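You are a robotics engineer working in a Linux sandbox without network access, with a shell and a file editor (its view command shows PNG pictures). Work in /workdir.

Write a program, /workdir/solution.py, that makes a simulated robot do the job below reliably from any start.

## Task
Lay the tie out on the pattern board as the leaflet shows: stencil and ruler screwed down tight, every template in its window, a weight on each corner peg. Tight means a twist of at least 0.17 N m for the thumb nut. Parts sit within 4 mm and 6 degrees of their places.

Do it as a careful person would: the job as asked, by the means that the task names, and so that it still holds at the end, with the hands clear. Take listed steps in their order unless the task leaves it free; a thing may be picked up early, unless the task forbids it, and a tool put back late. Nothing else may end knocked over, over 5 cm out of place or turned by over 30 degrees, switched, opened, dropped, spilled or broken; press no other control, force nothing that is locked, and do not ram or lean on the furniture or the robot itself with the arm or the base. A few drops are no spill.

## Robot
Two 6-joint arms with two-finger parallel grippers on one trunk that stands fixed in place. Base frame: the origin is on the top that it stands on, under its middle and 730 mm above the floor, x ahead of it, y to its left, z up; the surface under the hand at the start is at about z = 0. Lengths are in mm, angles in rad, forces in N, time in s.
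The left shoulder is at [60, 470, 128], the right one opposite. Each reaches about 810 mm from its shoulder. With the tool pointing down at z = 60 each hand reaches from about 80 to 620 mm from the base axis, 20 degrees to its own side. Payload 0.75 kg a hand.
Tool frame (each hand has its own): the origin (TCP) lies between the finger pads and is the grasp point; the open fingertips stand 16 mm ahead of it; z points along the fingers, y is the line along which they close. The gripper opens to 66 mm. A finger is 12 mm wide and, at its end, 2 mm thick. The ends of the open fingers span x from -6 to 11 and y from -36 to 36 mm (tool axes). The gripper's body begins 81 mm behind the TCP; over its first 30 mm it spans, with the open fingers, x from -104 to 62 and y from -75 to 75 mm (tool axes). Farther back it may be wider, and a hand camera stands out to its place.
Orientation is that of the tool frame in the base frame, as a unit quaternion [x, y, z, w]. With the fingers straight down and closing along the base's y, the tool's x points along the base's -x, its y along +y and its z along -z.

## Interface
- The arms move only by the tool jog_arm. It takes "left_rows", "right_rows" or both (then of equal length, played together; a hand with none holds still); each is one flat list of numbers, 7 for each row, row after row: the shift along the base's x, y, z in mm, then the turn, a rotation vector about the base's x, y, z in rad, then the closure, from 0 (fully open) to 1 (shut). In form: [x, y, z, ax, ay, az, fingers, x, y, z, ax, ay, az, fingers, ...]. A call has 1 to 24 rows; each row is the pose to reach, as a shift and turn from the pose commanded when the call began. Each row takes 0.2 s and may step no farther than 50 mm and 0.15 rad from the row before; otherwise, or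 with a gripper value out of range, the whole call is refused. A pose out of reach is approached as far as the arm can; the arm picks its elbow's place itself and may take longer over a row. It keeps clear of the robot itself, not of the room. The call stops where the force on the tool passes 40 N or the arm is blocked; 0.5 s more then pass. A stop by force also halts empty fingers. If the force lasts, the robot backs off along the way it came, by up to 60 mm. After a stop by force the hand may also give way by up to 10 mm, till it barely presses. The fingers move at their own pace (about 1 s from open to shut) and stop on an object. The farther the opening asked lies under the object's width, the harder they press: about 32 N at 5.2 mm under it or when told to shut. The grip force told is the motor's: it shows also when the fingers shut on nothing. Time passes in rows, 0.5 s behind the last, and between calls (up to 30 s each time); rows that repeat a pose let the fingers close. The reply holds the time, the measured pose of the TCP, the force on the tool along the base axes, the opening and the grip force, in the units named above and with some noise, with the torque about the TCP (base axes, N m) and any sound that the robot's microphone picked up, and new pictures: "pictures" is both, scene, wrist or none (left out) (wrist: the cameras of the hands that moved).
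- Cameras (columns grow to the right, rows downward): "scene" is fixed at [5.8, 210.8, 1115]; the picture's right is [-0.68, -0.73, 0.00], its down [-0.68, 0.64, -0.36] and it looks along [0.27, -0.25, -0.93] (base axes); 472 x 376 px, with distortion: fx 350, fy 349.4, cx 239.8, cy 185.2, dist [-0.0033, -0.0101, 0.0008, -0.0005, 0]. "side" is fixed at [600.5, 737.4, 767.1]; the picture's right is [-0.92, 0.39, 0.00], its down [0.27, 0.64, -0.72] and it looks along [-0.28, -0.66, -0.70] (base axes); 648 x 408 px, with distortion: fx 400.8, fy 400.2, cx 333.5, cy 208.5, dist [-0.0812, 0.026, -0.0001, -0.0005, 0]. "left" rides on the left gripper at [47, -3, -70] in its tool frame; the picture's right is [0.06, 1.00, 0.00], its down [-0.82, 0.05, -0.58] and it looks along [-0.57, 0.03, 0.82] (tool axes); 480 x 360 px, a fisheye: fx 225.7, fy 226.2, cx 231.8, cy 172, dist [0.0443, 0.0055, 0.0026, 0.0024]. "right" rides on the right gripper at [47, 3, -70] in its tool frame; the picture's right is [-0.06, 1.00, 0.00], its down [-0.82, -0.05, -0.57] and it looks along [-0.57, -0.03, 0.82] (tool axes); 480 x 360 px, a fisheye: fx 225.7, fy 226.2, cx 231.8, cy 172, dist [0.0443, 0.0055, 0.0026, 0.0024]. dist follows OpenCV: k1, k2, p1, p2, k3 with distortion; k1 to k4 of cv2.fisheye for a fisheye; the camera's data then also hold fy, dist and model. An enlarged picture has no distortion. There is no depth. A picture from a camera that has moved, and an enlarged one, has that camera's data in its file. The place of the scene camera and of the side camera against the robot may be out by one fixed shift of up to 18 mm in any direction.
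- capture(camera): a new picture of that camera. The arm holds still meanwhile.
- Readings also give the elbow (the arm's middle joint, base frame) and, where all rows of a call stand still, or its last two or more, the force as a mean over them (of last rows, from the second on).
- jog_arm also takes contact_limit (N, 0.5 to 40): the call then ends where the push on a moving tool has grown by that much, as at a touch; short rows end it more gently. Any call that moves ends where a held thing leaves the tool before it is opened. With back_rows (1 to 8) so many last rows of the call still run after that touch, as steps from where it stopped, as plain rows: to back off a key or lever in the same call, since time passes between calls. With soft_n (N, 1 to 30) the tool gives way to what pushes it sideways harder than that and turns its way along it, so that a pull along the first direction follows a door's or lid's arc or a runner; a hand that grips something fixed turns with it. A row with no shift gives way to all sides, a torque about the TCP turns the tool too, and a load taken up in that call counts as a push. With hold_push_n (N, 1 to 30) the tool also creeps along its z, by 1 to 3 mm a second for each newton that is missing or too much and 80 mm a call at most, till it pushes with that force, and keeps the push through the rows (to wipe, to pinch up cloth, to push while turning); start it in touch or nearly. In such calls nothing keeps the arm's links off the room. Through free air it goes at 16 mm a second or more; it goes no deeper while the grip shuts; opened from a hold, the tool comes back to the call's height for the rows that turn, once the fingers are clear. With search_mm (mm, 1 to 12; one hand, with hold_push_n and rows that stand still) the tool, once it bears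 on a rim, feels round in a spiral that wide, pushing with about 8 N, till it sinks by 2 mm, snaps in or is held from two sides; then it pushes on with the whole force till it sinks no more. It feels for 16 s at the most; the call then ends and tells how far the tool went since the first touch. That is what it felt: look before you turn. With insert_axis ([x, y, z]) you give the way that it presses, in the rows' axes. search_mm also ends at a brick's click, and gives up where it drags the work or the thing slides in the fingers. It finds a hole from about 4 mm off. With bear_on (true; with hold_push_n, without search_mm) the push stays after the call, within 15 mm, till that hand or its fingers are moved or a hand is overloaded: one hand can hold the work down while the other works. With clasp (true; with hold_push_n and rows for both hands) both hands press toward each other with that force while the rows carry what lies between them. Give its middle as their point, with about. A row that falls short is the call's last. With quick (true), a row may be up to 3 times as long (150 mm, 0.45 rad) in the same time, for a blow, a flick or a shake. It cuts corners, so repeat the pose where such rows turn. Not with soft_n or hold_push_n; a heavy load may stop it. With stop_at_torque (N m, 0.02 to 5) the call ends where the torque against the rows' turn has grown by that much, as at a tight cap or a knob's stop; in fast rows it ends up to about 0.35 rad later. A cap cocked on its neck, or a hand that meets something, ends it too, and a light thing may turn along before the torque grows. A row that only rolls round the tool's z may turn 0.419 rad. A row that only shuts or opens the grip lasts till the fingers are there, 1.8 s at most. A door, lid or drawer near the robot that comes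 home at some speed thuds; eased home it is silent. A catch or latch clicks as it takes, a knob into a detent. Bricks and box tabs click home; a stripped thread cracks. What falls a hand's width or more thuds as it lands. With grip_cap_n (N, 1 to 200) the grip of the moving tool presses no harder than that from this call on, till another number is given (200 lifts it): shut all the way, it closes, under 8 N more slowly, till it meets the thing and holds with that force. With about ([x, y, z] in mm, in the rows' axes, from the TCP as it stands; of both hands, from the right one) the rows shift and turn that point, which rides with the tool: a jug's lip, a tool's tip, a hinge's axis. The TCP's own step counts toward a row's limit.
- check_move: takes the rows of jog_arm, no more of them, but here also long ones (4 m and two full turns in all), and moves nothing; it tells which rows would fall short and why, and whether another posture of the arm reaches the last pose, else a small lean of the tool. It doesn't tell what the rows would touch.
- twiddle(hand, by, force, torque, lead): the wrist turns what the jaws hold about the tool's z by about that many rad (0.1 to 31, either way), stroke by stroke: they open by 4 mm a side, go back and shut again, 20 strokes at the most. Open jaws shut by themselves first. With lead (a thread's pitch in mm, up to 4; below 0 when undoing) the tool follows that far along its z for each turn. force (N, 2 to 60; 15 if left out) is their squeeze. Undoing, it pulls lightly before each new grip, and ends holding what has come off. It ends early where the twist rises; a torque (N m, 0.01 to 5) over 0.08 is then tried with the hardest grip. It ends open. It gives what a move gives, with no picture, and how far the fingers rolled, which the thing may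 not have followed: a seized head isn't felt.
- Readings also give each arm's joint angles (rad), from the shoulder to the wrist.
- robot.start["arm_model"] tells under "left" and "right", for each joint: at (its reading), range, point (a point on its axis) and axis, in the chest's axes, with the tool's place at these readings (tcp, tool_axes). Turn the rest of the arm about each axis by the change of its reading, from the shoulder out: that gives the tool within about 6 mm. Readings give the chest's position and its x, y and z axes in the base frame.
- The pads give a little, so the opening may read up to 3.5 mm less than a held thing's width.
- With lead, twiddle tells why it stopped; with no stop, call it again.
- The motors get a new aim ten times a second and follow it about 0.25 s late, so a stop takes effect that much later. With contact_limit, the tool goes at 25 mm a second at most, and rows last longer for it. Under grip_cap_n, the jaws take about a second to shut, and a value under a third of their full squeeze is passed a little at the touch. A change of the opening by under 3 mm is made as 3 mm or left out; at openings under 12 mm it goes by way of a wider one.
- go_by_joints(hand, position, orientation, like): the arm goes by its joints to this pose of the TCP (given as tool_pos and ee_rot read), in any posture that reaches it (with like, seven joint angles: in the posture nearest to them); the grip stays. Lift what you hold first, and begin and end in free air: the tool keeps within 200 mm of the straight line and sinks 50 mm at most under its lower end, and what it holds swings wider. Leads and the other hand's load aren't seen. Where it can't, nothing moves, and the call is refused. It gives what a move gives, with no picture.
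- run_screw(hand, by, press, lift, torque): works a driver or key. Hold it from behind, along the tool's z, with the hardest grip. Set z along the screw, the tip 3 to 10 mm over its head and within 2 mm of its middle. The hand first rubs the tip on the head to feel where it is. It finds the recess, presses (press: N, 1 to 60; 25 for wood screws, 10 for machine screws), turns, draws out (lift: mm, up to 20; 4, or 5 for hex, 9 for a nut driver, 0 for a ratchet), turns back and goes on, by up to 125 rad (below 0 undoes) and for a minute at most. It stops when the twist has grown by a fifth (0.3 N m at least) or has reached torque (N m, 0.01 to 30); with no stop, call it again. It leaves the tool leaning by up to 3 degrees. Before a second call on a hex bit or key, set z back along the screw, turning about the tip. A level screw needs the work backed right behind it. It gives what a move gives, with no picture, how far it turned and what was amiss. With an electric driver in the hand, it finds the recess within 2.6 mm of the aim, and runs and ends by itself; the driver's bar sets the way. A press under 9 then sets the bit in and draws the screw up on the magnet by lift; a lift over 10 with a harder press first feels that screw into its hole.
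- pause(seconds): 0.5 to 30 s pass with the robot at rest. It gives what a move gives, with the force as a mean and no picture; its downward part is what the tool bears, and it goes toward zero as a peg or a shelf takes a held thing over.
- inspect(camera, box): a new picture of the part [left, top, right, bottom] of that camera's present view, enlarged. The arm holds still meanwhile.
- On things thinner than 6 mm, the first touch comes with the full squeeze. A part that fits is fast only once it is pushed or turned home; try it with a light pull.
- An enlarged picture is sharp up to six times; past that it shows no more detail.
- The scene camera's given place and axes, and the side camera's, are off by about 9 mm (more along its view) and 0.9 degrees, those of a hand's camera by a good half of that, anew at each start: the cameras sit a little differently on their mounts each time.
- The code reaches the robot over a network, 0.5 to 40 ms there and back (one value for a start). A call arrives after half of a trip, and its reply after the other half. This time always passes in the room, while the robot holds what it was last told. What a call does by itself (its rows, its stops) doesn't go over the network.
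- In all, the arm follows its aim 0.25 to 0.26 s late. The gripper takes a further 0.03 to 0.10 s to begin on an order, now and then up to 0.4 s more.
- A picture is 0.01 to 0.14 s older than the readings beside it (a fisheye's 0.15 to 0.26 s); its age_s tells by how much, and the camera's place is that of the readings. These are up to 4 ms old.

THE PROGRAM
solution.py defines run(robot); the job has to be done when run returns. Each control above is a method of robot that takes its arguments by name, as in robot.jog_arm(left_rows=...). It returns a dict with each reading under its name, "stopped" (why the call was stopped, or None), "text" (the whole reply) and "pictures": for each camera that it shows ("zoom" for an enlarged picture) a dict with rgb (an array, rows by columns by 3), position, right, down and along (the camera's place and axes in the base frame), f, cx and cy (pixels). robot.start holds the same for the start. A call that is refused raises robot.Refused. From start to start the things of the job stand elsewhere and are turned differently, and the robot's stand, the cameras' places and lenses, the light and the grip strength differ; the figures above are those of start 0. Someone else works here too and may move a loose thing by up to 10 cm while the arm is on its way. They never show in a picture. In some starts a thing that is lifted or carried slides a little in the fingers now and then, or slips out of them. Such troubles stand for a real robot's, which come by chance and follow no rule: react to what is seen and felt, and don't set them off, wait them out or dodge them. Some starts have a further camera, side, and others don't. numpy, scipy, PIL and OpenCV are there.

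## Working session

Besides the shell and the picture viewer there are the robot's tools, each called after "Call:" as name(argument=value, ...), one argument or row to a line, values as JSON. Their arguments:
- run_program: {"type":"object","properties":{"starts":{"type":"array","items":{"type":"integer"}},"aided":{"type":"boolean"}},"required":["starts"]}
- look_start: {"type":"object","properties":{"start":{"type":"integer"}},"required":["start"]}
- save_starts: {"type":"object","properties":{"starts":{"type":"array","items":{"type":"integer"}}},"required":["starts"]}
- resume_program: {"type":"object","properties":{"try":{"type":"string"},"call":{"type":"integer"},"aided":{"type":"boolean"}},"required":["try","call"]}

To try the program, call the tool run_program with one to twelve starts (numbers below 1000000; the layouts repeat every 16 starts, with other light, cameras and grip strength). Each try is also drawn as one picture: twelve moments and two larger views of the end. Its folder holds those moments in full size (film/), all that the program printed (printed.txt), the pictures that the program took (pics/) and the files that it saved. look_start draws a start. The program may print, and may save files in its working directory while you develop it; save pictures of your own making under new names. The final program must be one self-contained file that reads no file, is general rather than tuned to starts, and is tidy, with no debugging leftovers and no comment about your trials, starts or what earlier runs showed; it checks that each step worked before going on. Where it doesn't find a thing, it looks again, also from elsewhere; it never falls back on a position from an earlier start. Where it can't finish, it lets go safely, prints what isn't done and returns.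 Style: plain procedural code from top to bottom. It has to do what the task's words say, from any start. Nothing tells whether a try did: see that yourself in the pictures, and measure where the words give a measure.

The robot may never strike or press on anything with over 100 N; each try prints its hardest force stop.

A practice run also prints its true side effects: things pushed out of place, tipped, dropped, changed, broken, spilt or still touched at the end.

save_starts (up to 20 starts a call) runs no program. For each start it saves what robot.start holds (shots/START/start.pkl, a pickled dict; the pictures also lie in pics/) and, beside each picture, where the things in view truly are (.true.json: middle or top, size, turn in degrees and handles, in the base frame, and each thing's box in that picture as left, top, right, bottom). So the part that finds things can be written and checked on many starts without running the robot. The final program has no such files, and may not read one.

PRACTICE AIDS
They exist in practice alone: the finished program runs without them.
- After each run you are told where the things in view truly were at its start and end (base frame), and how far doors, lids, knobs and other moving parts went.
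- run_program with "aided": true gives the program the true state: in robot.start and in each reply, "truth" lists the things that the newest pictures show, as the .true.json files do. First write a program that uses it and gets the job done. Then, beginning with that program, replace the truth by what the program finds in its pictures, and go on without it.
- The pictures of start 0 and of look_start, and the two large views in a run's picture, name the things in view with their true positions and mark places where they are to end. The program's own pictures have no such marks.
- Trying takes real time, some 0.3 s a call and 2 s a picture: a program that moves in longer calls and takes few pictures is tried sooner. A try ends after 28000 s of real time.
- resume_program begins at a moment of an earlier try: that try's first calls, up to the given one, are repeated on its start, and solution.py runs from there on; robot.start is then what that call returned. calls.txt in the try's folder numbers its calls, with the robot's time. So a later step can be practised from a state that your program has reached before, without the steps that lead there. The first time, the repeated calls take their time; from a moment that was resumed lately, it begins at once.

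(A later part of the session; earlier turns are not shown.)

```bash
cd /workdir; cat dev/p2_arm.py dev/p3_find.py
```

```text
# ---------------------------------------------------------------- the arms

JOINTS = [0, 1, 3, 4, 5, 6]
DOWN = frame(axes=np.diag([-1.0, 1.0, -1.0]))
WRIST, REACH, WIDEST = (0.0, 0.0, -200.0), 594.0, 66.0
JUMP = np.array([4, 7, 7, 7, 10, 8]) / 1000  # the least that a stuck joint moves
SHOULDER = np.eye(6)[1]


class Dropped(Exception):
    """The held part has left the fingers."""


def new_arm(robot, hand):
    """An arm's model. The right arm's joints are counted so that they turn as the left arm's do."""
    model, chest = robot.start['arm_model'][hand], np.array(robot.start['chest position'], float)
    points = np.array(model['point'])[JOINTS] + chest
    side = np.sign(points[1, 1])
    signs = np.array([side, 1, 1, side, 1, side])
    axes = unit(np.array(model['axis'])[JOINTS]) * signs[:, None]
    arm = SimpleNamespace(robot=robot, hand=hand, side=side, signs=signs, shoulder=points[1],
                          twists=np.c_[np.cross(points, axes), axes], zero=np.array(model['at'])[JOINTS] * signs,
                          home=frame(model['tcp'] + chest, squared(model['tool_axes'])),
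                          limits=np.sort(np.array(model['range'])[JOINTS] * signs[:, None]), offsets=np.zeros(6),
                          sag=np.array([0, 13, 10, 0, 0, 0]) / 1000, closure=0.0, held=None, lens=robot.start['pictures'][hand])
    note(arm, robot.start)
    guess_command(arm)
    arm.white = white_of(arm.lens['rgb'])
    arm.mount = arm.given_mount = inv(arm.pose) @ read_pose(arm.lens)
    return arm


def chain(arm, angles):
    """The tool's pose at these joint angles, and the twist that each joint gives it."""
    pose, columns = np.eye(4), []
    for twist, motion in zip(arm.twists, screw(arm.twists * (angles - arm.zero)[:, None])):
        columns.append(adjoint(pose) @ twist)
        pose = pose @ motion
    return pose @ arm.home, np.array(columns).T


def solved(arm, pose, angles):
    """The joint angles near these that give this pose."""
    for _ in range(25):
        reached, jacobian = chain(arm, angles)
        step = np.linalg.lstsq(jacobian, twist_of(pose @ inv(reached)), rcond=1e-7)[0]
        angles = angles + step * min(1, 0.4 / (np.abs(step).max() + 1e-12))
        if np.abs(step).max() < 1e-4:
            break
    return angles


def bearing(arm, point):
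    return np.arctan2(point[1] - arm.shoulder[1], point[0] - arm.shoulder[0])


def posture(arm, pose):
    """The joint angles for a pose of the tool, or None where the arm can't take it with some room to spare."""
    wrist = carried(pose, WRIST)
    if not 160 < norm(wrist - arm.shoulder) < REACH:
        return None
    way = bearing(arm, wrist)
    angles = solved(arm, pose, np.array([-way, 0.2, 1.6, 0.0, 1.3, wrapped(yaw_of(pose @ DOWN) - way)]))
    read = angles - arm.offsets
    within = np.all(read > arm.limits[:, 0] + 0.1) and np.all(read < arm.limits[:, 1] - 0.1)
    if within and abs(read[3]) < 1.3 and read[4] > 0.25 and np.abs(chain(arm, angles)[0] - pose).max() < 0.01:
        return angles
    return None


def note(arm, reply):
    """Takes over a reply's readings. The pose reads finer than the joints, so the angles are taken from it."""
    hand = arm.hand
    read = frame(reply[hand + '_tool_pos'], Rotation.from_quat(reply[hand + '_ee_rot']).as_matrix())
    arm.angles = solved(arm, read, np.array(reply[hand + '_joint angles'])[JOINTS] * arm.signs)
    arm.pose = chain(arm, arm.angles + arm.offsets)[0]
    arm.opening = reply[hand + '_gripper_width']
    return reply


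def play(arm):
    """How far each joint's aim has to lead before friction lets it follow."""
    return np.array([5, 8.5 + 7 * arm.angles[1], 7, 2, 2, 5.5]) / 1000


def command_for(arm, aim):
    """The pose to command so that the joints, which sag under the arm's weight, come to this aim."""
    return chain(arm, aim - arm.sag - SHOULDER * 0.014 * aim[1])[0]


def guess_command(arm):
    arm.aim, arm.command, arm.adrift = arm.angles, command_for(arm, arm.angles), True


def fix_command(arm):
    """Makes the commanded pose known again after the start or a stop. The hand has to be in free air."""
    if arm.adrift:
        guess_command(arm)
        orientation = Rotation.from_matrix(arm.command[:3, :3]).as_quat().tolist()
        note(arm, arm.robot.go_by_joints(hand=arm.hand, position=arm.command[:3, 3].tolist(), orientation=orientation,
                                         like=np.insert(arm.angles * arm.signs, 2, 0).tolist()))
        arm.adrift = False


def jog(arm, aims, **options):
    """Sends the joints' aims, row by row. Rows count from the pose last commanded, so that one is kept track of."""
    pose = command_for(arm, aims[0])
    steps = int(max(norm((pose - arm.command)[:3, 3]) / 45, norm(turn_of(pose @ inv(arm.command))) / 0.14))
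    aims = [*np.linspace(arm.aim, aims[0], steps + 2)[1:-1], *aims]
    for first in range(0, len(aims), 24):
        rows = []
        for aim in aims[first:first + 24]:
            pose = command_for(arm, aim)
            rows += [*(pose - arm.command)[:3, 3], *turn_of(pose @ inv(arm.command)), arm.closure]
        reply = note(arm, arm.robot.jog_arm(**{arm.hand + '_rows': [float(value) for value in rows]}, **options))
        arm.aim, arm.command = aim, pose
        if reply['stopped'] or 'out of reach' in reply['text']:
            guess_command(arm)
            break
    if arm.held and (arm.opening < 3 or 'left the tool' in (reply['stopped'] or '')):
        raise Dropped
    return reply


def learn(arm, overshoot):
    arm.sag, arm.aim = arm.sag + overshoot, arm.aim + overshoot


def route(arm, pose, step):
    """Joint angles, as they read, along a way to a pose that bends round the shoulder."""
    start, end = arm.angles + arm.offsets, posture(arm, pose)
    if end is None or norm((pose - arm.pose)[:3]) < 10 and norm(turn_of(pose @ inv(arm.pose))) < 0.3:
        end = solved(arm, pose, start)
    ends = np.array([(norm(p[:2] - arm.shoulder[:2]), bearing(arm, p), p[2]) for p in (arm.pose[:3, 3], pose[:3, 3])])
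    length = norm((ends[1] - ends[0]) * [1, ends[:, 0].max(), 1])
    spin = max(norm(turn_of(pose @ inv(arm.pose))), abs((end - start) @ [-1, 0, 0, 0, 0, 1]), np.abs(end - start).max())
    count = int(max(length / step, spin / 0.1)) + 1
    path = []
    for share in np.arange(1, count + 1) / count:
        angles = start + share * (end - start)
        radius, way, z = ends[0] + share * (ends[1] - ends[0])
        place = (arm.shoulder[0] + radius * np.cos(way), arm.shoulder[1] + radius * np.sin(way), z)
        path.append(solved(arm, frame(place, chain(arm, angles)[0][:3, :3]), angles) - arm.offsets)


def move(arm, pose, step=30.0, **options):
    """Moves the tool to a pose, each joint's aim leading by its play."""
    path = route(arm, pose, step)
    way = np.diff(np.vstack([arm.angles, path]), axis=0)
    aims = path + play(arm) * np.clip(way * len(path) / 0.008, -1, 1)
    reply = jog(arm, np.vstack([aims, aims[-1:]]), **options)
    if not reply['stopped']:
        learn(arm, 0.4 * np.clip(arm.angles - path[-1], -0.02, 0.02))
    return reply


def miss(arm, pose):
    """How far the tool is from a pose: sideways, in height, in yaw and in tilt."""
    shift, spin = (pose - arm.pose)[:3, 3], np.degrees(turn_of(pose @ inv(arm.pose)))
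    return np.array([norm(shift[:2]), abs(shift[2]), abs(spin[2]), norm(spin[:2])])


def settle(arm, pose, within=(1.2, 1.5, 1.5, 1.5), tries=8):
    """Closes in on a pose. The joints stick and then jump, so only those are driven that promise to help."""
    if norm((pose - arm.pose)[:3, 3]) > 9 or max(miss(arm, pose)[2:]) > 3:
        move(arm, pose)
    scale = 1 / np.array([within[0], within[0], within[1], *np.radians([within[3], within[3], within[2]])])
    for _ in range(tries):
        if np.all(miss(arm, pose) < within):
            return True
        jacobian = scale[:, None] * adjoint(frame(-arm.pose[:3, 3])) @ chain(arm, arm.angles + arm.offsets)[1]
        error = scale * np.r_[(pose - arm.pose)[:3, 3], turn_of(pose @ inv(arm.pose))]
        choices = []
        for number in range(1, 64):
            columns = jacobian * (number >> np.arange(6) & 1)
            steps = np.linalg.solve(columns.T @ columns + 100 * np.eye(6), columns.T @ error)
            choices.append((norm(error - columns @ steps) ** 2 + norm(columns * 0.0022) ** 2, number, steps))
        steps = min(choices)[2]
        start, way = arm.angles, np.sign(steps)
        back = start - way * (np.abs(steps) < JUMP) * (JUMP + play(arm))
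        jog(arm, [back] * int(np.any(back != start)) + [start + steps + way * play(arm)] * 2)
        learn(arm, 0.4 * np.clip(arm.angles - start - steps, -0.02, 0.02))
    return bool(np.all(miss(arm, pose) < within))


def set_fingers(arm, opening, **options):
    arm.closure = float(np.clip(1 - opening / WIDEST, 0, 1))
    return jog(arm, [arm.aim] * 3, **options)


def pointing(x, y, z, yaw, lean=(0.0, 0.0)):
    """A pose of the tool that points down, or leans by a turn about a level axis."""
    return frame((x, y, z), turn([*lean, 0]) @ turn(EZ * yaw)) @ DOWN


def rest(arm):
    move(arm, pointing(arm.shoulder[0] + 250, arm.shoulder[1], 230, 0))
    fix_command(arm)


def look(arm, at=None, radius=0.0):
    """A picture of the hand's camera, enlarged round a point if one is given."""
    eye = arm.pose @ arm.mount
    if at is None:
        picture = arm.robot.capture(camera=arm.hand)['pictures'][arm.hand]
    else:
        point = carried(inv(eye), at)
        half = np.clip(arm.lens['f'] * radius / norm(point), 40, 150)
        middle = np.clip(project(arm.lens, point), half, np.array(arm.lens['rgb'].shape[1::-1]) - half)
        box = [int(value) for value in (*(middle - half), *(middle + half))]
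        picture = arm.robot.inspect(camera=arm.hand, box=box)['pictures']['zoom']
    return dict(prepared(picture, arm.white, [placed(finger_shape(arm.opening), inv(arm.mount))]), eye=eye)


# ---------------------------------------------------------------- calibration

# What may be off: the board's pose; then for each arm its joints' zeros and its camera's mount.
BOARD_DOUBT = np.r_[20, 20, 0.3, np.radians([0.1, 0.1, 2])]
ARM_DOUBT = np.r_[np.radians([1.2, 1, 1, 3, 2, 3]), 6, 6, 11, np.radians([0.6, 0.6, 0.6])]


def expected(job, arm, angles):
    """Where the hand's camera should see the board (without angles: its fingers), and how that varies with the errors."""
    slope, first = np.zeros((6, 30)), 6 if arm.side > 0 else 18
    slope[:, first + 6:first + 12] = -np.eye(6)
    if angles is None:
        return inv(arm.mount), slope
    tool, jacobian = chain(arm, angles + arm.offsets)
    back = inv(tool @ arm.mount)
    slope[:, :6], slope[:, first:first + 6] = adjoint(back @ job.board), -adjoint(back) @ jacobian
    return back @ job.board, slope


def adjust(job):
    """Finds the errors that explain all sightings best."""
    for _ in range(3):
        normal = np.diag(np.r_[BOARD_DOUBT, ARM_DOUBT, ARM_DOUBT] ** -2)
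        pull = -normal @ job.errors
        for arm, angles, seen, firmness in job.sightings:
            pose, slope = expected(job, arm, angles)
            off = twist_of(seen @ inv(pose))
            strain = off @ inv(inv(firmness) + slope @ job.spread @ slope.T) @ off
            weighted = slope.T @ firmness / (1 + strain / 30)
            normal, pull = normal + weighted @ slope, pull + weighted @ off
        job.errors = job.errors + np.linalg.solve(normal, pull)
        job.board = job.first_board @ screw(job.errors[:6])
        for arm, errors in zip(job.arms, job.errors[6:].reshape(2, 12)):
            arm.offsets, arm.mount = errors[:6], arm.given_mount @ screw(errors[6:])
            arm.pose = chain(arm, arm.angles + arm.offsets)[0]
    job.spread = inv(normal)


def take_sighting(job, arm, of_fingers=False):
    view, angles = look(arm), None if of_fingers else arm.angles
    pose, slope = expected(job, arm, angles)
    slack = doubt(inv(arm.mount), 0.3, 0.4 if of_fingers else 0.1)
    spread = 2 * slope @ job.spread @ slope.T + 9 * slack
    if of_fingers:
        found = search(dict(view, blockers=[]), dict(finger_shape(arm.opening), hulls=[]), pose, spread)
    else:
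        found = search(view, SHAPES['board'], pose, spread)
    if found['share'] > 0.62 and found['count'] > 40:
        job.sightings.append((arm, angles, found['pose'], inv(inv(found['told'] + inv(100 * spread)) + slack)))
        adjust(job)
        return True
    return False


def over_board(job, arm, x, y, z, roll, out=0.0, aside=0.0):
    """A pose over the arm's half of the board, rolled and leaning against the way in which the arm reaches."""
    place = carried(job.board, (x, arm.side * y, z))
    way = bearing(arm, place)
    return pointing(*place, way + arm.side * roll, (turn(EZ * way) @ [aside, -out, 0])[:2])


def calibrate(job, arm):
    """Finds the camera's mount from the fingers against the white board, and the joints' zeros from views of it."""
    good = 0
    for y, roll, opening in ((90, 0.0, 66), (110, -0.4, 40), (100, 0.3, 54), (120, -0.2, 30)):
        if good < 2:
            move(arm, over_board(job, arm, -50, y, 70, roll))
            set_fingers(arm, opening)
            good += take_sighting(job, arm, of_fingers=True)
    set_fingers(arm, WIDEST)
    views = 0
    for stand in ((-50, 100, 130, 0, 0, 0), (-40, 110, 90, -1.3, 0, 0), (-20, 90, 80, -2.4, 0, 0), (-10, 20, 140, -2.2, 0.5, 0),
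                  (-60, 150, 200, -0.6, -0.1, 0.25), (-20, 0, 110, 0, 0.5, -0.3), (-90, 170, 90, 0.2, -0.2, 0),
                  (-80, 60, 160, 1.0, 0.2, 0.3), (-40, 60, 80, 1.3, 0.1, -0.2), (10, 70, 70, 2.4, 0.1, 0),
                  (20, 130, 100, 1.9, 0.3, 0), (-60, 40, 70, 0.8, 0, 0)):
        pose = over_board(job, arm, *stand)
        if posture(arm, pose) is not None:
            move(arm, pose)
            set_fingers(arm, WIDEST)
            views += take_sighting(job, arm)
    rest(arm)
    return good > 0 and views >= 5

# ---------------------------------------------------------------- finding parts

def body(*solids, holes=()):
    return [(corners, 1) for corners in solids] + [(corners, 0) for corners in holes]


# Each kind of part as convex bodies and holes, its tint, and the area that it covers from above.
BODIES = {colour: body(raised(window - centroid(window), 0, 8), raised(rectangle(7, 5), 8, HANDLE_TOP))
          for colour, window in WINDOWS.items()}
BODIES.update(board=body(raised(rectangle(110, 190), 0)), ruler=body(raised(rectangle(22.5, 120), 0, RULER_THICK)),
              stencil=body(raised(rectangle(88, 120), 0, STENCIL_THICK), holes=[raised(w, 3) for w in WINDOWS.values()]),
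              nut=body(NUT_HEAD, NUT_COLLAR), weight=body(raised(circle(25), 0, WEIGHT_THICK), holes=[raised(circle(9), 4)]))
TINT_OF = {'board': 'pale', 'stencil': 'green', 'nut': 'brass'}
AREA_OF = {kind: sum((2 * full - 1) * ConvexHull(corners[:, :2]).volume for corners, full in pieces[:None if kind == 'stencil' else 1])
           for kind, pieces in BODIES.items()}
RADIUS_OF = {kind: norm(pieces[0][0][:, :2], axis=1).max() for kind, pieces in BODIES.items()}
ROUND = ('nut', 'weight')
REST_TOP = 17.0
TABLE = ((10, -620), (570, 620))


def disc(radius):
    return cv2.getStructuringElement(cv2.MORPH_ELLIPSE, (2 * max(1, int(round(radius))) + 1,) * 2)


def rings(rgb, seen, cell):
    """Marks where a level map has edges that run round like a weight's rim and hole."""
    down, right = np.gradient(cv2.GaussianBlur(np.log(rgb[..., 1] + 20), (0, 0), 1.2 / cell))
    slope = (down + 1j * right) / cell
    way = seen * slope ** 2 / (np.abs(slope) ** 2 + 0.012 ** 2)
    steps = np.arange(-int(28 / cell), int(28 / cell) + 1) * cell
    out = steps[:, None] + 1j * steps + 1e-6
    band = np.exp(-(np.abs(out) - 25) ** 2 / 3) + np.exp(-(np.abs(out) - 9) ** 2 / 3)
    kernel = band / band.sum() * (out / np.abs(out)) ** 2
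    score = sum(cv2.filter2D(part(way), -1, part(kernel)) for part in (np.real, np.imag))
    peaks = ((score > 0.45) & (score == cv2.dilate(score, disc(12 / cell)))).astype(np.uint8)
    return cv2.dilate(peaks, disc(25 / cell)) * 1.0 - cv2.dilate(peaks, disc(9 / cell))


def from_above(view, kind, middle, reach, cell):
    """A level map round a point: up to 1 where the picture has the part's tint, down to -1 where not, 0 where unseen."""
    steps = np.arange(-int(reach / cell), int(reach / cell) + 1) * cell
    places = np.stack(np.meshgrid(middle[0] + steps, middle[1] + steps, middle[2], indexing='ij'), -1)[:, :, 0]
    points = carried(inv(view['eye']), places)
    pixels = project(view, points)
    seen = inside(view, pixels, 2) & (points[..., 2] > 0) & (unit(view['eye'][:3, 3] - places)[..., 2] > 0.6)
    for blocker in view['blockers']:
        seen[seen] = ~crossed(blocker, np.zeros(3), points[seen])
    rgb = sampled(view['image'], pixels)
    if kind == 'weight':
        like = rings(rgb, seen, cell)
    elif kind == 'ruler':
        green = np.log((rgb[..., 1] + 8) ** 2 / (rgb[..., 0] + 8) / (rgb[..., 2] + 8))
        stripe = (cv2.morphologyEx(green, cv2.MORPH_TOPHAT, disc(5 / cell)) > 0.13) & seen & (green > 0.16) & (rgb[..., 1] > rgb[..., 0])
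        like = cv2.erode(cv2.dilate(stripe.astype(np.uint8), disc(16 / cell)), disc(9 / cell)) * 1.0
    else:
        like = likeness(rgb, TINT_OF.get(kind, kind))
    return ((2 * like - 1) * seen).astype(np.float32), places


def patches(view, kind, middle, reach):
    """The places round a point where the picture has a patch of the part's tint and about its size, nearest first."""
    like, places = from_above(view, kind, middle, reach, 2.0)
    mask = (like > 0) & np.all((places[..., :2] > TABLE[0]) & (places[..., :2] < TABLE[1]), -1)
    mask = cv2.morphologyEx(mask.astype(np.uint8), cv2.MORPH_CLOSE, np.ones((3, 3)))
    mask = cv2.morphologyEx(mask, cv2.MORPH_OPEN, disc(2))
    _, _, stats, centres = cv2.connectedComponentsWithStats(mask)
    found = [places[0, 0] + [2 * row, 2 * column, 0] for (column, row), area in zip(centres[1:], stats[1:, 4])
             if min(0.35 * AREA_OF[kind], 4000) < 4 * area < 2.2 * AREA_OF[kind]]
    return sorted(found, key=lambda place: norm(place - middle))


def stances(kind, tilts):
    """The ways in which a part may lie at these tilts."""
    yaws = [0] if kind in ROUND else np.radians(np.arange(0, 360, 12 if kind in WINDOWS else 4))
    ways = np.radians(np.arange(0, 360, 15 if kind in ROUND else 45))
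    return [turn(turn(EZ * way) @ EX * np.radians(tilt)) @ turn(EZ * yaw)
            for tilt in tilts for way in (ways if tilt % 180 else [0]) for yaw in yaws]


def likely_poses(view, kind, place, tilts):
    """The poses in which the part's silhouette covers the patch at this place best."""
    eye, size = view['eye'][:3, 3], RADIUS_OF[kind] + 12
    cell = size / 36
    like, places = from_above(view, kind, place, 44 * cell + 0.6 * size, cell)
    scored = []
    for axes in stances(kind, tilts):
        pose = frame(place - axes @ EZ * 5 * (kind != 'board'), axes)
        mask = np.zeros((89, 89), np.uint8)
        for corners, full in BODIES[kind]:
            rays = carried(pose, corners) - eye
            cells = ((eye + rays * (place[2] - eye[2]) / rays[:, 2:] - place)[:, 1::-1] / cell + 44) * 8
            cv2.fillConvexPoly(mask, cv2.convexHull(cells.astype(np.int32)), full, shift=3)
        kernel = 2.0 * mask - cv2.dilate(mask, np.ones((9, 9)))
        _, score, _, (column, row) = cv2.minMaxLoc(cv2.matchTemplate(like, kernel.astype(np.float32), cv2.TM_CCORR))
        scored.append((score / np.abs(kernel).sum() + score * cell ** 2 / AREA_OF[kind],
                       frame(places[row + 44, column + 44] - place) @ pose))
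    kept = []
    for _, pose in sorted(scored, key=lambda entry: -entry[0])[:40]:
        if all(norm(turn_of(pose @ inv(other))) > 0.45 for other in kept):
            kept.append(pose)
    return kept


def measured(view, kind, pose, shift, degrees, slack=None):
    """Fits a part that may be off by so much along and about the base's axes; its outline by the slack, if that is known."""
    back = inv(view['eye'])
    shape = SHAPES['fallen nut' if kind == 'nut' and tilt_of(pose) > 0.3 else kind]
    spread = doubt(back @ frame(pose[:3, 3]), shift, degrees)
    if slack is None:
        found = search(view, shape, back @ pose, spread)
    else:
        found = fit(view, shape, back @ pose, spread, int(np.clip(slack * view['f'] / norm((back @ pose)[:3, 3]), 4, 40)))
    return dict(found, pose=view['eye'] @ found['pose'])


def likelier(plain, other):
    """One picture tells little of depth and tilt, so a fit in which they are free has to be clearly better."""
    return other if other['merit'] > 1.35 * plain['merit'] else plain


def best_of(fits):
    return max(fits, key=lambda found: found['merit'], default=NO_FIT)


def lowest(kind, pose):
    return min(carried(pose, corners)[:, 2].min() for corners, full in BODIES[kind])


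def recognise(view, kind, place):
    """The best fit of a part to the patch at this place, lying flat or tilted on what may be under it."""
    def fits(tilts, count, levels, shift, degrees):
        for pose in likely_poses(view, kind, place, tilts)[:count]:
            ray = pose[:3, 3] - view['eye'][:3, 3]
            for level in levels:
                lying = frame(ray * (level - lowest(kind, pose)) / ray[2]) @ pose
                yield measured(view, kind, lying, (4, 4, shift), (degrees, degrees, 8), 3 + RADIUS_OF[kind] / 20)

    levels = [0, MAT_TOP] + [REST_TOP] * (kind in ('ruler', 'weight'))
    if place[2] > 26:
        levels = BOARD_TOP + np.array([0, 4, 9] + [13, 17] * (kind == 'nut'))
    level = best_of(fits([0], 2, levels, 0.15, 0.1))
    if kind == 'nut':
        return likelier(level, best_of(f for tilts in ([50], [90], [135, 180]) for f in fits(tilts, 2, levels, 0.7, 12)))
    return likelier(level, best_of(fits([14, 30], 5, levels[:2], 4, 12) if RADIUS_OF[kind] < 100 else fits([0], 2, levels, 5, 4)))
```

```bash
cd /workdir; cat dev/p4_handle.py
```

```text
# ---------------------------------------------------------------- the job and the search for its parts

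LOOKOUTS = ((300, 250, 0.0), (440, 250, 0.0), (140, 250, 0.0), (300, 40, -1.0), (420, 430, 1.0), (270, 470, 2.4), (170, 100, 1.5))


def new_job(robot):
    def part(kind, x, y, z):
        return SimpleNamespace(kind=kind, goal=flat(x, y, z), pose=None, done=False)

    parts = [part('stencil', 0, 0, 0), part('ruler', STUDS[0][0], 0, STENCIL_THICK)]
    parts += [part('nut', *at, NUT_SEAT) for at in STUDS]
    parts += [part(colour, *centroid(WINDOWS[colour]), 0) for colour in ('blue', 'red', 'orange', 'purple', 'yellow', 'teal', 'pink')]
    parts += [part('weight', *at, 0) for at in PEGS]
    return SimpleNamespace(robot=robot, arms=[new_arm(robot, hand) for hand in ('left', 'right')], parts=parts, board=None,
                           errors=np.zeros(30), spread=np.diag(np.r_[BOARD_DOUBT, ARM_DOUBT, ARM_DOUBT] ** 2),
                           sightings=[], failed=[])


def above(pose, height):
    return frame(EZ * height) @ pose


def rise(arm, level):
    if arm.pose[2, 3] < level - 4:
        move(arm, above(arm.pose, level - arm.pose[2, 3]), 15)


def arm_beside(job, pose):
    return job.arms[int(pose[1, 3] < 0)]


def make_way(job, arm):
    for other in job.arms:
        if other is not arm and other.side * other.pose[1, 3] < 400:
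            rise(other, 130)
            rest(other)


def lookouts(job, arms, stands):
    """Gives each arm with what its camera sees from one stand after another."""
    for arm in arms:
        make_way(job, arm)
        rise(arm, 130)
        for x, y, yaw in stands:
            move(arm, pointing(x, arm.side * y, 230, arm.side * yaw))
            set_fingers(arm, WIDEST)
            yield arm, look(arm)


def board_in(view):
    fits = [measured(view, 'board', pose, 15, (1, 1, 5), 15) for place in patches(view, 'board', np.array([400, 0, BOARD_TOP]), 400)
            for pose in likely_poses(view, 'board', place, [0])[:2]]
    best = best_of(fits)
    dbg('board in',best['share'],best['count'],best['merit'])
    return flat(*best['pose'][:2, 3], BOARD_TOP, yaw_of(best['pose'])) if best['count'] > 60 else None


def find_board(job):
    picture = job.robot.capture(camera='scene')['pictures']['scene']
    job.board = board_in(dict(prepared(picture, white_of(picture['rgb'])), eye=read_pose(picture)))
    views = lookouts(job, job.arms, LOOKOUTS[:4])
    while job.board is None and (outlook := next(views, None)):
        job.board = board_in(outlook[1])
    job.first_board = job.board
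    return job.board is not None


def convincing(found):
    return found['share'] > 0.6 and found['count'] > 45 and found['merit'] > 0.3


def close_up(arm, kind, place, margin):
    return look(arm) if RADIUS_OF[kind] > 100 else look(arm, place, RADIUS_OF[kind] + margin)


def levelled(kind, pose):
    """The pose of a round part, spun about its axis so that its y is level."""
    return pose @ flat(0, 0, 0, np.arctan2(pose[2, 1], pose[2, 0])) if kind in ROUND else pose


def spot(job, arm, view):
    """Looks closely at each patch that has the tint of a missing part and isn't a known one."""
    eye = view['eye'][:3, 3]
    for kind in sorted({part.kind for part in job.parts if part.pose is None}):
        kin = [part for part in job.parts if part.kind == kind]
        for place in patches(view, kind, np.r_[eye[:2], 14.0], 330):
            if np.all(np.abs(carried(inv(job.board), place)[:2]) < (110, 190)):
                place = eye + (place - eye) * (eye[2] - BOARD_TOP - 14) / (eye[2] - place[2])
            missing = [part for part in kin if part.pose is None]
            if missing and all(norm((place - part.pose[:3, 3])[:2]) > 20 for part in kin if part.pose is not None):
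                found = recognise(view if RADIUS_OF[kind] > 100 else close_up(arm, kind, place, 20), kind, place)
                dbg('spot',kind,place,found['share'],found['count'],found['merit'],np.degrees(tilt_of(found['pose'])),found['pose'][:3,3])
                missing[0].pose = levelled(kind, found['pose']) if convincing(found) else None


def survey(job, arms):
    """Looks for the parts whose places aren't known, from ever more stands."""
    for stands in (LOOKOUTS[:3], LOOKOUTS[3:]):
        views = lookouts(job, arms, stands)
        while any(part.pose is None for part in job.parts) and (outlook := next(views, None)):
            spot(job, *outlook)


def seek(job, arm, part):
    """Looks for a part that was last known under the hand: from right above first, then from elsewhere."""
    part.pose = None
    for level in (130, 210):
        if part.pose is None and posture(arm, above(arm.pose, level - arm.pose[2, 3])) is not None:
            rise(arm, level)
            set_fingers(arm, WIDEST)
            spot(job, arm, look(arm))
    survey(job, sorted(job.arms, key=lambda other: other is not arm))


def hidden(job, arm, view, kind):
    """The view with the held part and those on the board as things that may hide this kind of part."""
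    hiding = [(part.kind, job.board @ part.goal) for part in job.parts if part.done and part.kind != kind]
    hiding += [('board', job.board)] * (kind != 'board')
    hiding += [(arm.held.kind, arm.pose @ arm.hold)] if arm.held else []
    return dict(view, blockers=view['blockers'] + [placed(SHAPES[name], inv(view['eye']) @ pose) for name, pose in hiding])


def follow_board(job, arm, view, kind):
    """The board lies loose, so it is sighted anew, by itself or by the stencil on it, wherever the hand works on it."""
    view = hidden(job, arm, view, kind)
    for shift, degrees, slack in ((1.5, 0.5, 3), (6, 2.5, None), (25, 6, None)):
        found = measured(view, kind, job.board, (shift, shift, 0.5), (0.15, 0.15, degrees), slack)
        dbg('sighted',kind,found['share'],found['count'],(inv(job.board)@found['pose'])[:3,3],np.degrees(turn_of(inv(job.board)@found['pose'])))
        if found['share'] > 0.55 and found['count'] > 25 + 2 * shift:
            job.board = flat(*found['pose'][:2, 3], BOARD_TOP, yaw_of(found['pose']))
            return found['pose']
    return job.board


# ---------------------------------------------------------------- choosing grips

HAND = np.array([(x, y, z) for x in np.linspace(-104, 62, 6) for y in np.linspace(-75, 75, 5) for z in (-81, -170)] + [(70, 0, -60)])
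QUARTERS, TWELFTHS = np.arange(4) * np.pi / 2, np.arange(12) * np.pi / 6


def nearness(job, points, but=None):
    """How near each point is to the nearest known part, seen from above."""
    return np.min([norm((points - part.pose[:3, 3])[:, :2], axis=1) - RADIUS_OF[part.kind]
                   for part in job.parts if part.pose is not None and part is not but] + [np.full(len(points), 999)], 0)


def room(job, arm, pose):
    """How far the hand and what it holds stay from what is on the table, the arm's foot, the trunk and the leaflet."""
    points = carried(pose, HAND)
    over_board_ = np.all(np.abs(carried(inv(job.board), points)[:, :2]) < (130, 210), 1)
    gap = (points[:, 2] - np.where(over_board_, 56, np.where(nearness(job, points) < 20, 40, 18))).min()
    if arm.held:
        points = np.vstack([points, carried(pose @ arm.hold, BODIES[arm.held.kind][0][0])])
    x, y, z = carried(inv(job.board), points).T
    return min(gap, norm((points - arm.shoulder)[:, :2], axis=1).min() - 85, norm(points[:, :2], axis=1).min() - 55,
               np.maximum(140 + 0.5 * z - x, np.abs(y) - 220).min())


def strain(job, arm, pose):
    """How awkward a pose is for an arm; infinite where it can't be taken."""
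    gap = room(job, arm, pose)
    angles = posture(arm, pose) if gap > 0 else None
    if angles is None:
        return np.inf
    stretch = norm(carried(pose, WRIST) - arm.shoulder)
    return (max(0, (stretch - 555) / 30, (230 - stretch) / 50) ** 2 + max(0, 1 - gap / 30) + (angles[5] / 2.4) ** 4
            + (tilt_of(pose @ DOWN) / 0.35) ** 2)


def grips(kind, tilt=0.0):
    """The poses of the tool in the part's axes in which the part can be held, each with the width between the pads."""
    def grip(x, y, z, yaw, lean=0.0, depth=5.0):
        return pointing(x, y, z, yaw) @ frame(axes=turn(EY * lean)) @ frame((-PAD_X, 0, depth - TIP))

    leans = (0, 0.2, -0.2, 0.38, -0.38)
    if kind in WINDOWS:
        return [(grip(0, 0, 15.5, yaw, lean, 5 - 4 * abs(lean)), width) for yaw, width in zip(QUARTERS, (10, 14) * 2) for lean in leans]
    if kind == 'stencil':
        return [(grip(*STENCIL_HANDLE, 13, yaw, lean, 5 - 4 * abs(lean)), 32) for yaw in QUARTERS[::2] for lean in leans]
    if kind == 'ruler':
        return [(grip(0, 0, 3, yaw), 45) for yaw in QUARTERS[1::2]]
    if kind == 'weight':
        return [(grip(0, 0, 4.5, yaw), 50) for yaw in TWELFTHS]
    if tilt < 0.3:
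        return [(grip(0, 0, 9, yaw, lean), 24.7) for yaw in TWELFTHS for lean in leans]
    return [(frame(EZ * 10, turn(EY * (tilt - lean))) @ grip(0, 0, 0, yaw, depth=4), 24.7)
            for yaw in QUARTERS[::2] for lean in (0.65, 0.55, 0.45, 0.3, 0.15, 0, -0.2, -0.4)]


def cheapest(options):
    return min(options, key=lambda option: option[0], default=(np.inf, None, None, None))


def easiest(job, arm, kind, pose, grip):
    """The least strain with which an arm can put a part there in this grip, and the part's pose for it."""
    options = [flat(*pose[:3, 3], yaw) @ frame(axes=pose[:3, :3]) for yaw in (TWELFTHS if kind in ROUND else [0])]
    return cheapest((strain(job, arm, option @ grip), option) for option in options)


def taking(job, arm, part, pose, grip, width):
    """How awkward it is to take a part in a grip, neighbours beside the fingers and failed tries counted in."""
    tool = pose @ grip
    fingers = carried(tool, [(PAD_X, side * (width / 2 + 12), TIP) for side in (-1, 1)])
    crowding = np.clip(1 - nearness(job, fingers, part).min() / 12, 0, 2) * (part.kind in ROUND)
    repeats = sum(norm((tool - failed)[:3, 3]) < 15 and abs(tool[:3, 1] @ failed[:3, 1]) > 0.8 for failed in job.failed)
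    return strain(job, arm, tool) / 2 + crowding + 0.7 * repeats


def best_grip(job, arms, part, pose, goal):
    """The cost, arm, grip and width with which a part is best brought from one pose to another."""
    options, endings = [], {}
    for arm in arms:
        for number, (grip, width) in enumerate(grips(part.kind)):
            key = (arm.hand, round(grip[2, 0], 2) if part.kind in ROUND else number)
            if key not in endings:
                endings[key] = easiest(job, arm, part.kind, goal, grip)[0]
            if endings[key] < np.inf:
                options.append((endings[key] + taking(job, arm, part, pose, grip, width), arm, grip, width))
    return cheapest(options)


def free_spot(job, part, spots):
    """The first of these places that has room for a part, or else the roomiest."""
    gaps = np.minimum(nearness(job, np.array(spots, float), part), RADIUS_OF[part.kind] + 30)
    return spots[gaps.argmax()]


# ---------------------------------------------------------------- picking up and setting down

def travel(job, arm, pose):
    """Goes to a pose over the top of everything on the table, by a way that leaves room."""
    def lifted(pose):
        low = lowest(arm.held.kind, pose @ arm.hold) if arm.held else pose[2, 3] - TIP - 10
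        return above(pose, max(0, 64 - low))

    if norm((pose - arm.pose)[:2, 3]) > 12 or max(miss(arm, pose)[2:]) > 10:
        rise(arm, lifted(arm.pose)[2, 3])
        fix_command(arm)
        end = lifted(pose)
        if min(room(job, arm, chain(arm, angles + arm.offsets)[0]) for angles in route(arm, end, 30)) < 0:
            hub = (330, arm.side * 250, max(arm.pose[2, 3], end[2, 3]))
            move(arm, frame(hub, arm.pose[:3, :3]))
            move(arm, frame(hub, end[:3, :3]))
        move(arm, end)
    if miss(arm, pose)[1] > 4:
        move(arm, pose, 15)


def measure_hold(arm):
    """Sees where the held part is in the hand, in which it may have slid. Tells whether it was made out."""
    kind, pose = arm.held.kind, arm.pose @ arm.hold
    view = close_up(arm, kind, carried(pose, EZ * 5), 8)
    found = likelier(measured(view, kind, pose, (1.5, 1.5, 0.1), (0.1, 0.1, 1.5), 2.5), measured(view, kind, pose, 3, 5))
    dbg('hold',found['share'],found['count'],found['merit'],(inv(pose)@found['pose'])[:3,3],np.degrees(turn_of(inv(pose)@found['pose'])))
    if found['share'] > 0.5:
        arm.hold = inv(arm.pose) @ found['pose']
    return found['share'] > 0.5


def locate(job, arm, part):
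    """Measures a part from close by. Tells whether it still lies about as it did; if it is gone, it is sought."""
    before = part.pose
    place = carried(before, EZ * (10 if part.kind == 'nut' else 5))
    found = recognise(close_up(arm, part.kind, place, 15), part.kind, place)
    dbg('locate',part.kind,found['share'],found['count'],found['merit'],found['pose'][:3,3],(found['pose']-before)[:3,3],np.degrees(tilt_of(found['pose'])))
    if not convincing(found):
        seek(job, arm, part)
        return False
    spins = TWELFTHS if part.kind in ROUND else [0, np.pi] if part.kind == 'ruler' else [0]
    poses = [levelled(part.kind, found['pose']) @ flat(0, 0, 0, spin) for spin in spins]
    change, part.pose = cheapest((norm(turn_of(pose @ inv(before))), pose) for pose in poses)
    if change > 0.45:
        part.pose = poses[0]
    return change <= 0.45


def pick(job, arm, part, grip, width):
    """Takes a part in a grip and lifts it. Tells whether the hand has it."""
    make_way(job, arm)
    travel(job, arm, above(part.pose @ grip, 55))
    set_fingers(arm, width + 18, grip_cap_n=200)
    if not locate(job, arm, part) or strain(job, arm, part.pose @ grip) == np.inf:
        return False
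    tool = part.pose @ grip
    settle(arm, tool @ frame(-EZ * 20), (2, 3, 2, 2.5), 4)
    move(arm, tool, 7, contact_limit=6)
    settle(arm, tool, (1.5, 1.2, 1.5, 1.5), 6)
    dbg('at grip',miss(arm,tool))
    if max(miss(arm, tool)[:2]) < 3.5:
        set_fingers(arm, 0)
    dbg('closed',arm.opening,miss(arm,tool))
    if not -3 < arm.opening - width < 2:
        job.failed.append(tool)
        set_fingers(arm, width + 18)
        move(arm, arm.pose @ frame(-EZ * 25), 8)
        return False
    left_over = twist_of(inv(arm.pose) @ tool) * [1, 0, 1, 0, 1, 0]
    arm.held, arm.hold = part, screw(left_over) @ inv(grip)
    move(arm, above(arm.pose, 25), 8)
    return True


def ease(arm):
    """Takes the push off whatever the tool bears on."""
    jog(arm, [arm.angles - SHOULDER * play(arm) / 2] * 2)


def let_go(arm, spare):
    ease(arm)
    arm.held.pose, arm.held = levelled(arm.held.kind, arm.pose @ arm.hold), None
    set_fingers(arm, arm.opening + spare)
    move(arm, arm.pose @ frame(-EZ * 22), 7)


def set_down(job, arm, pose):
    travel(job, arm, above(pose @ inv(arm.hold), 14))
    measure_hold(arm)
    tool = pose @ inv(arm.hold)
    settle(arm, above(tool, 6), (2, 2, 3, 2), 2)
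    move(arm, above(tool, -2), 4, contact_limit=4)
    dbg('set down',(arm.pose@arm.hold-pose)[:3,3])
    let_go(arm, 14)
```

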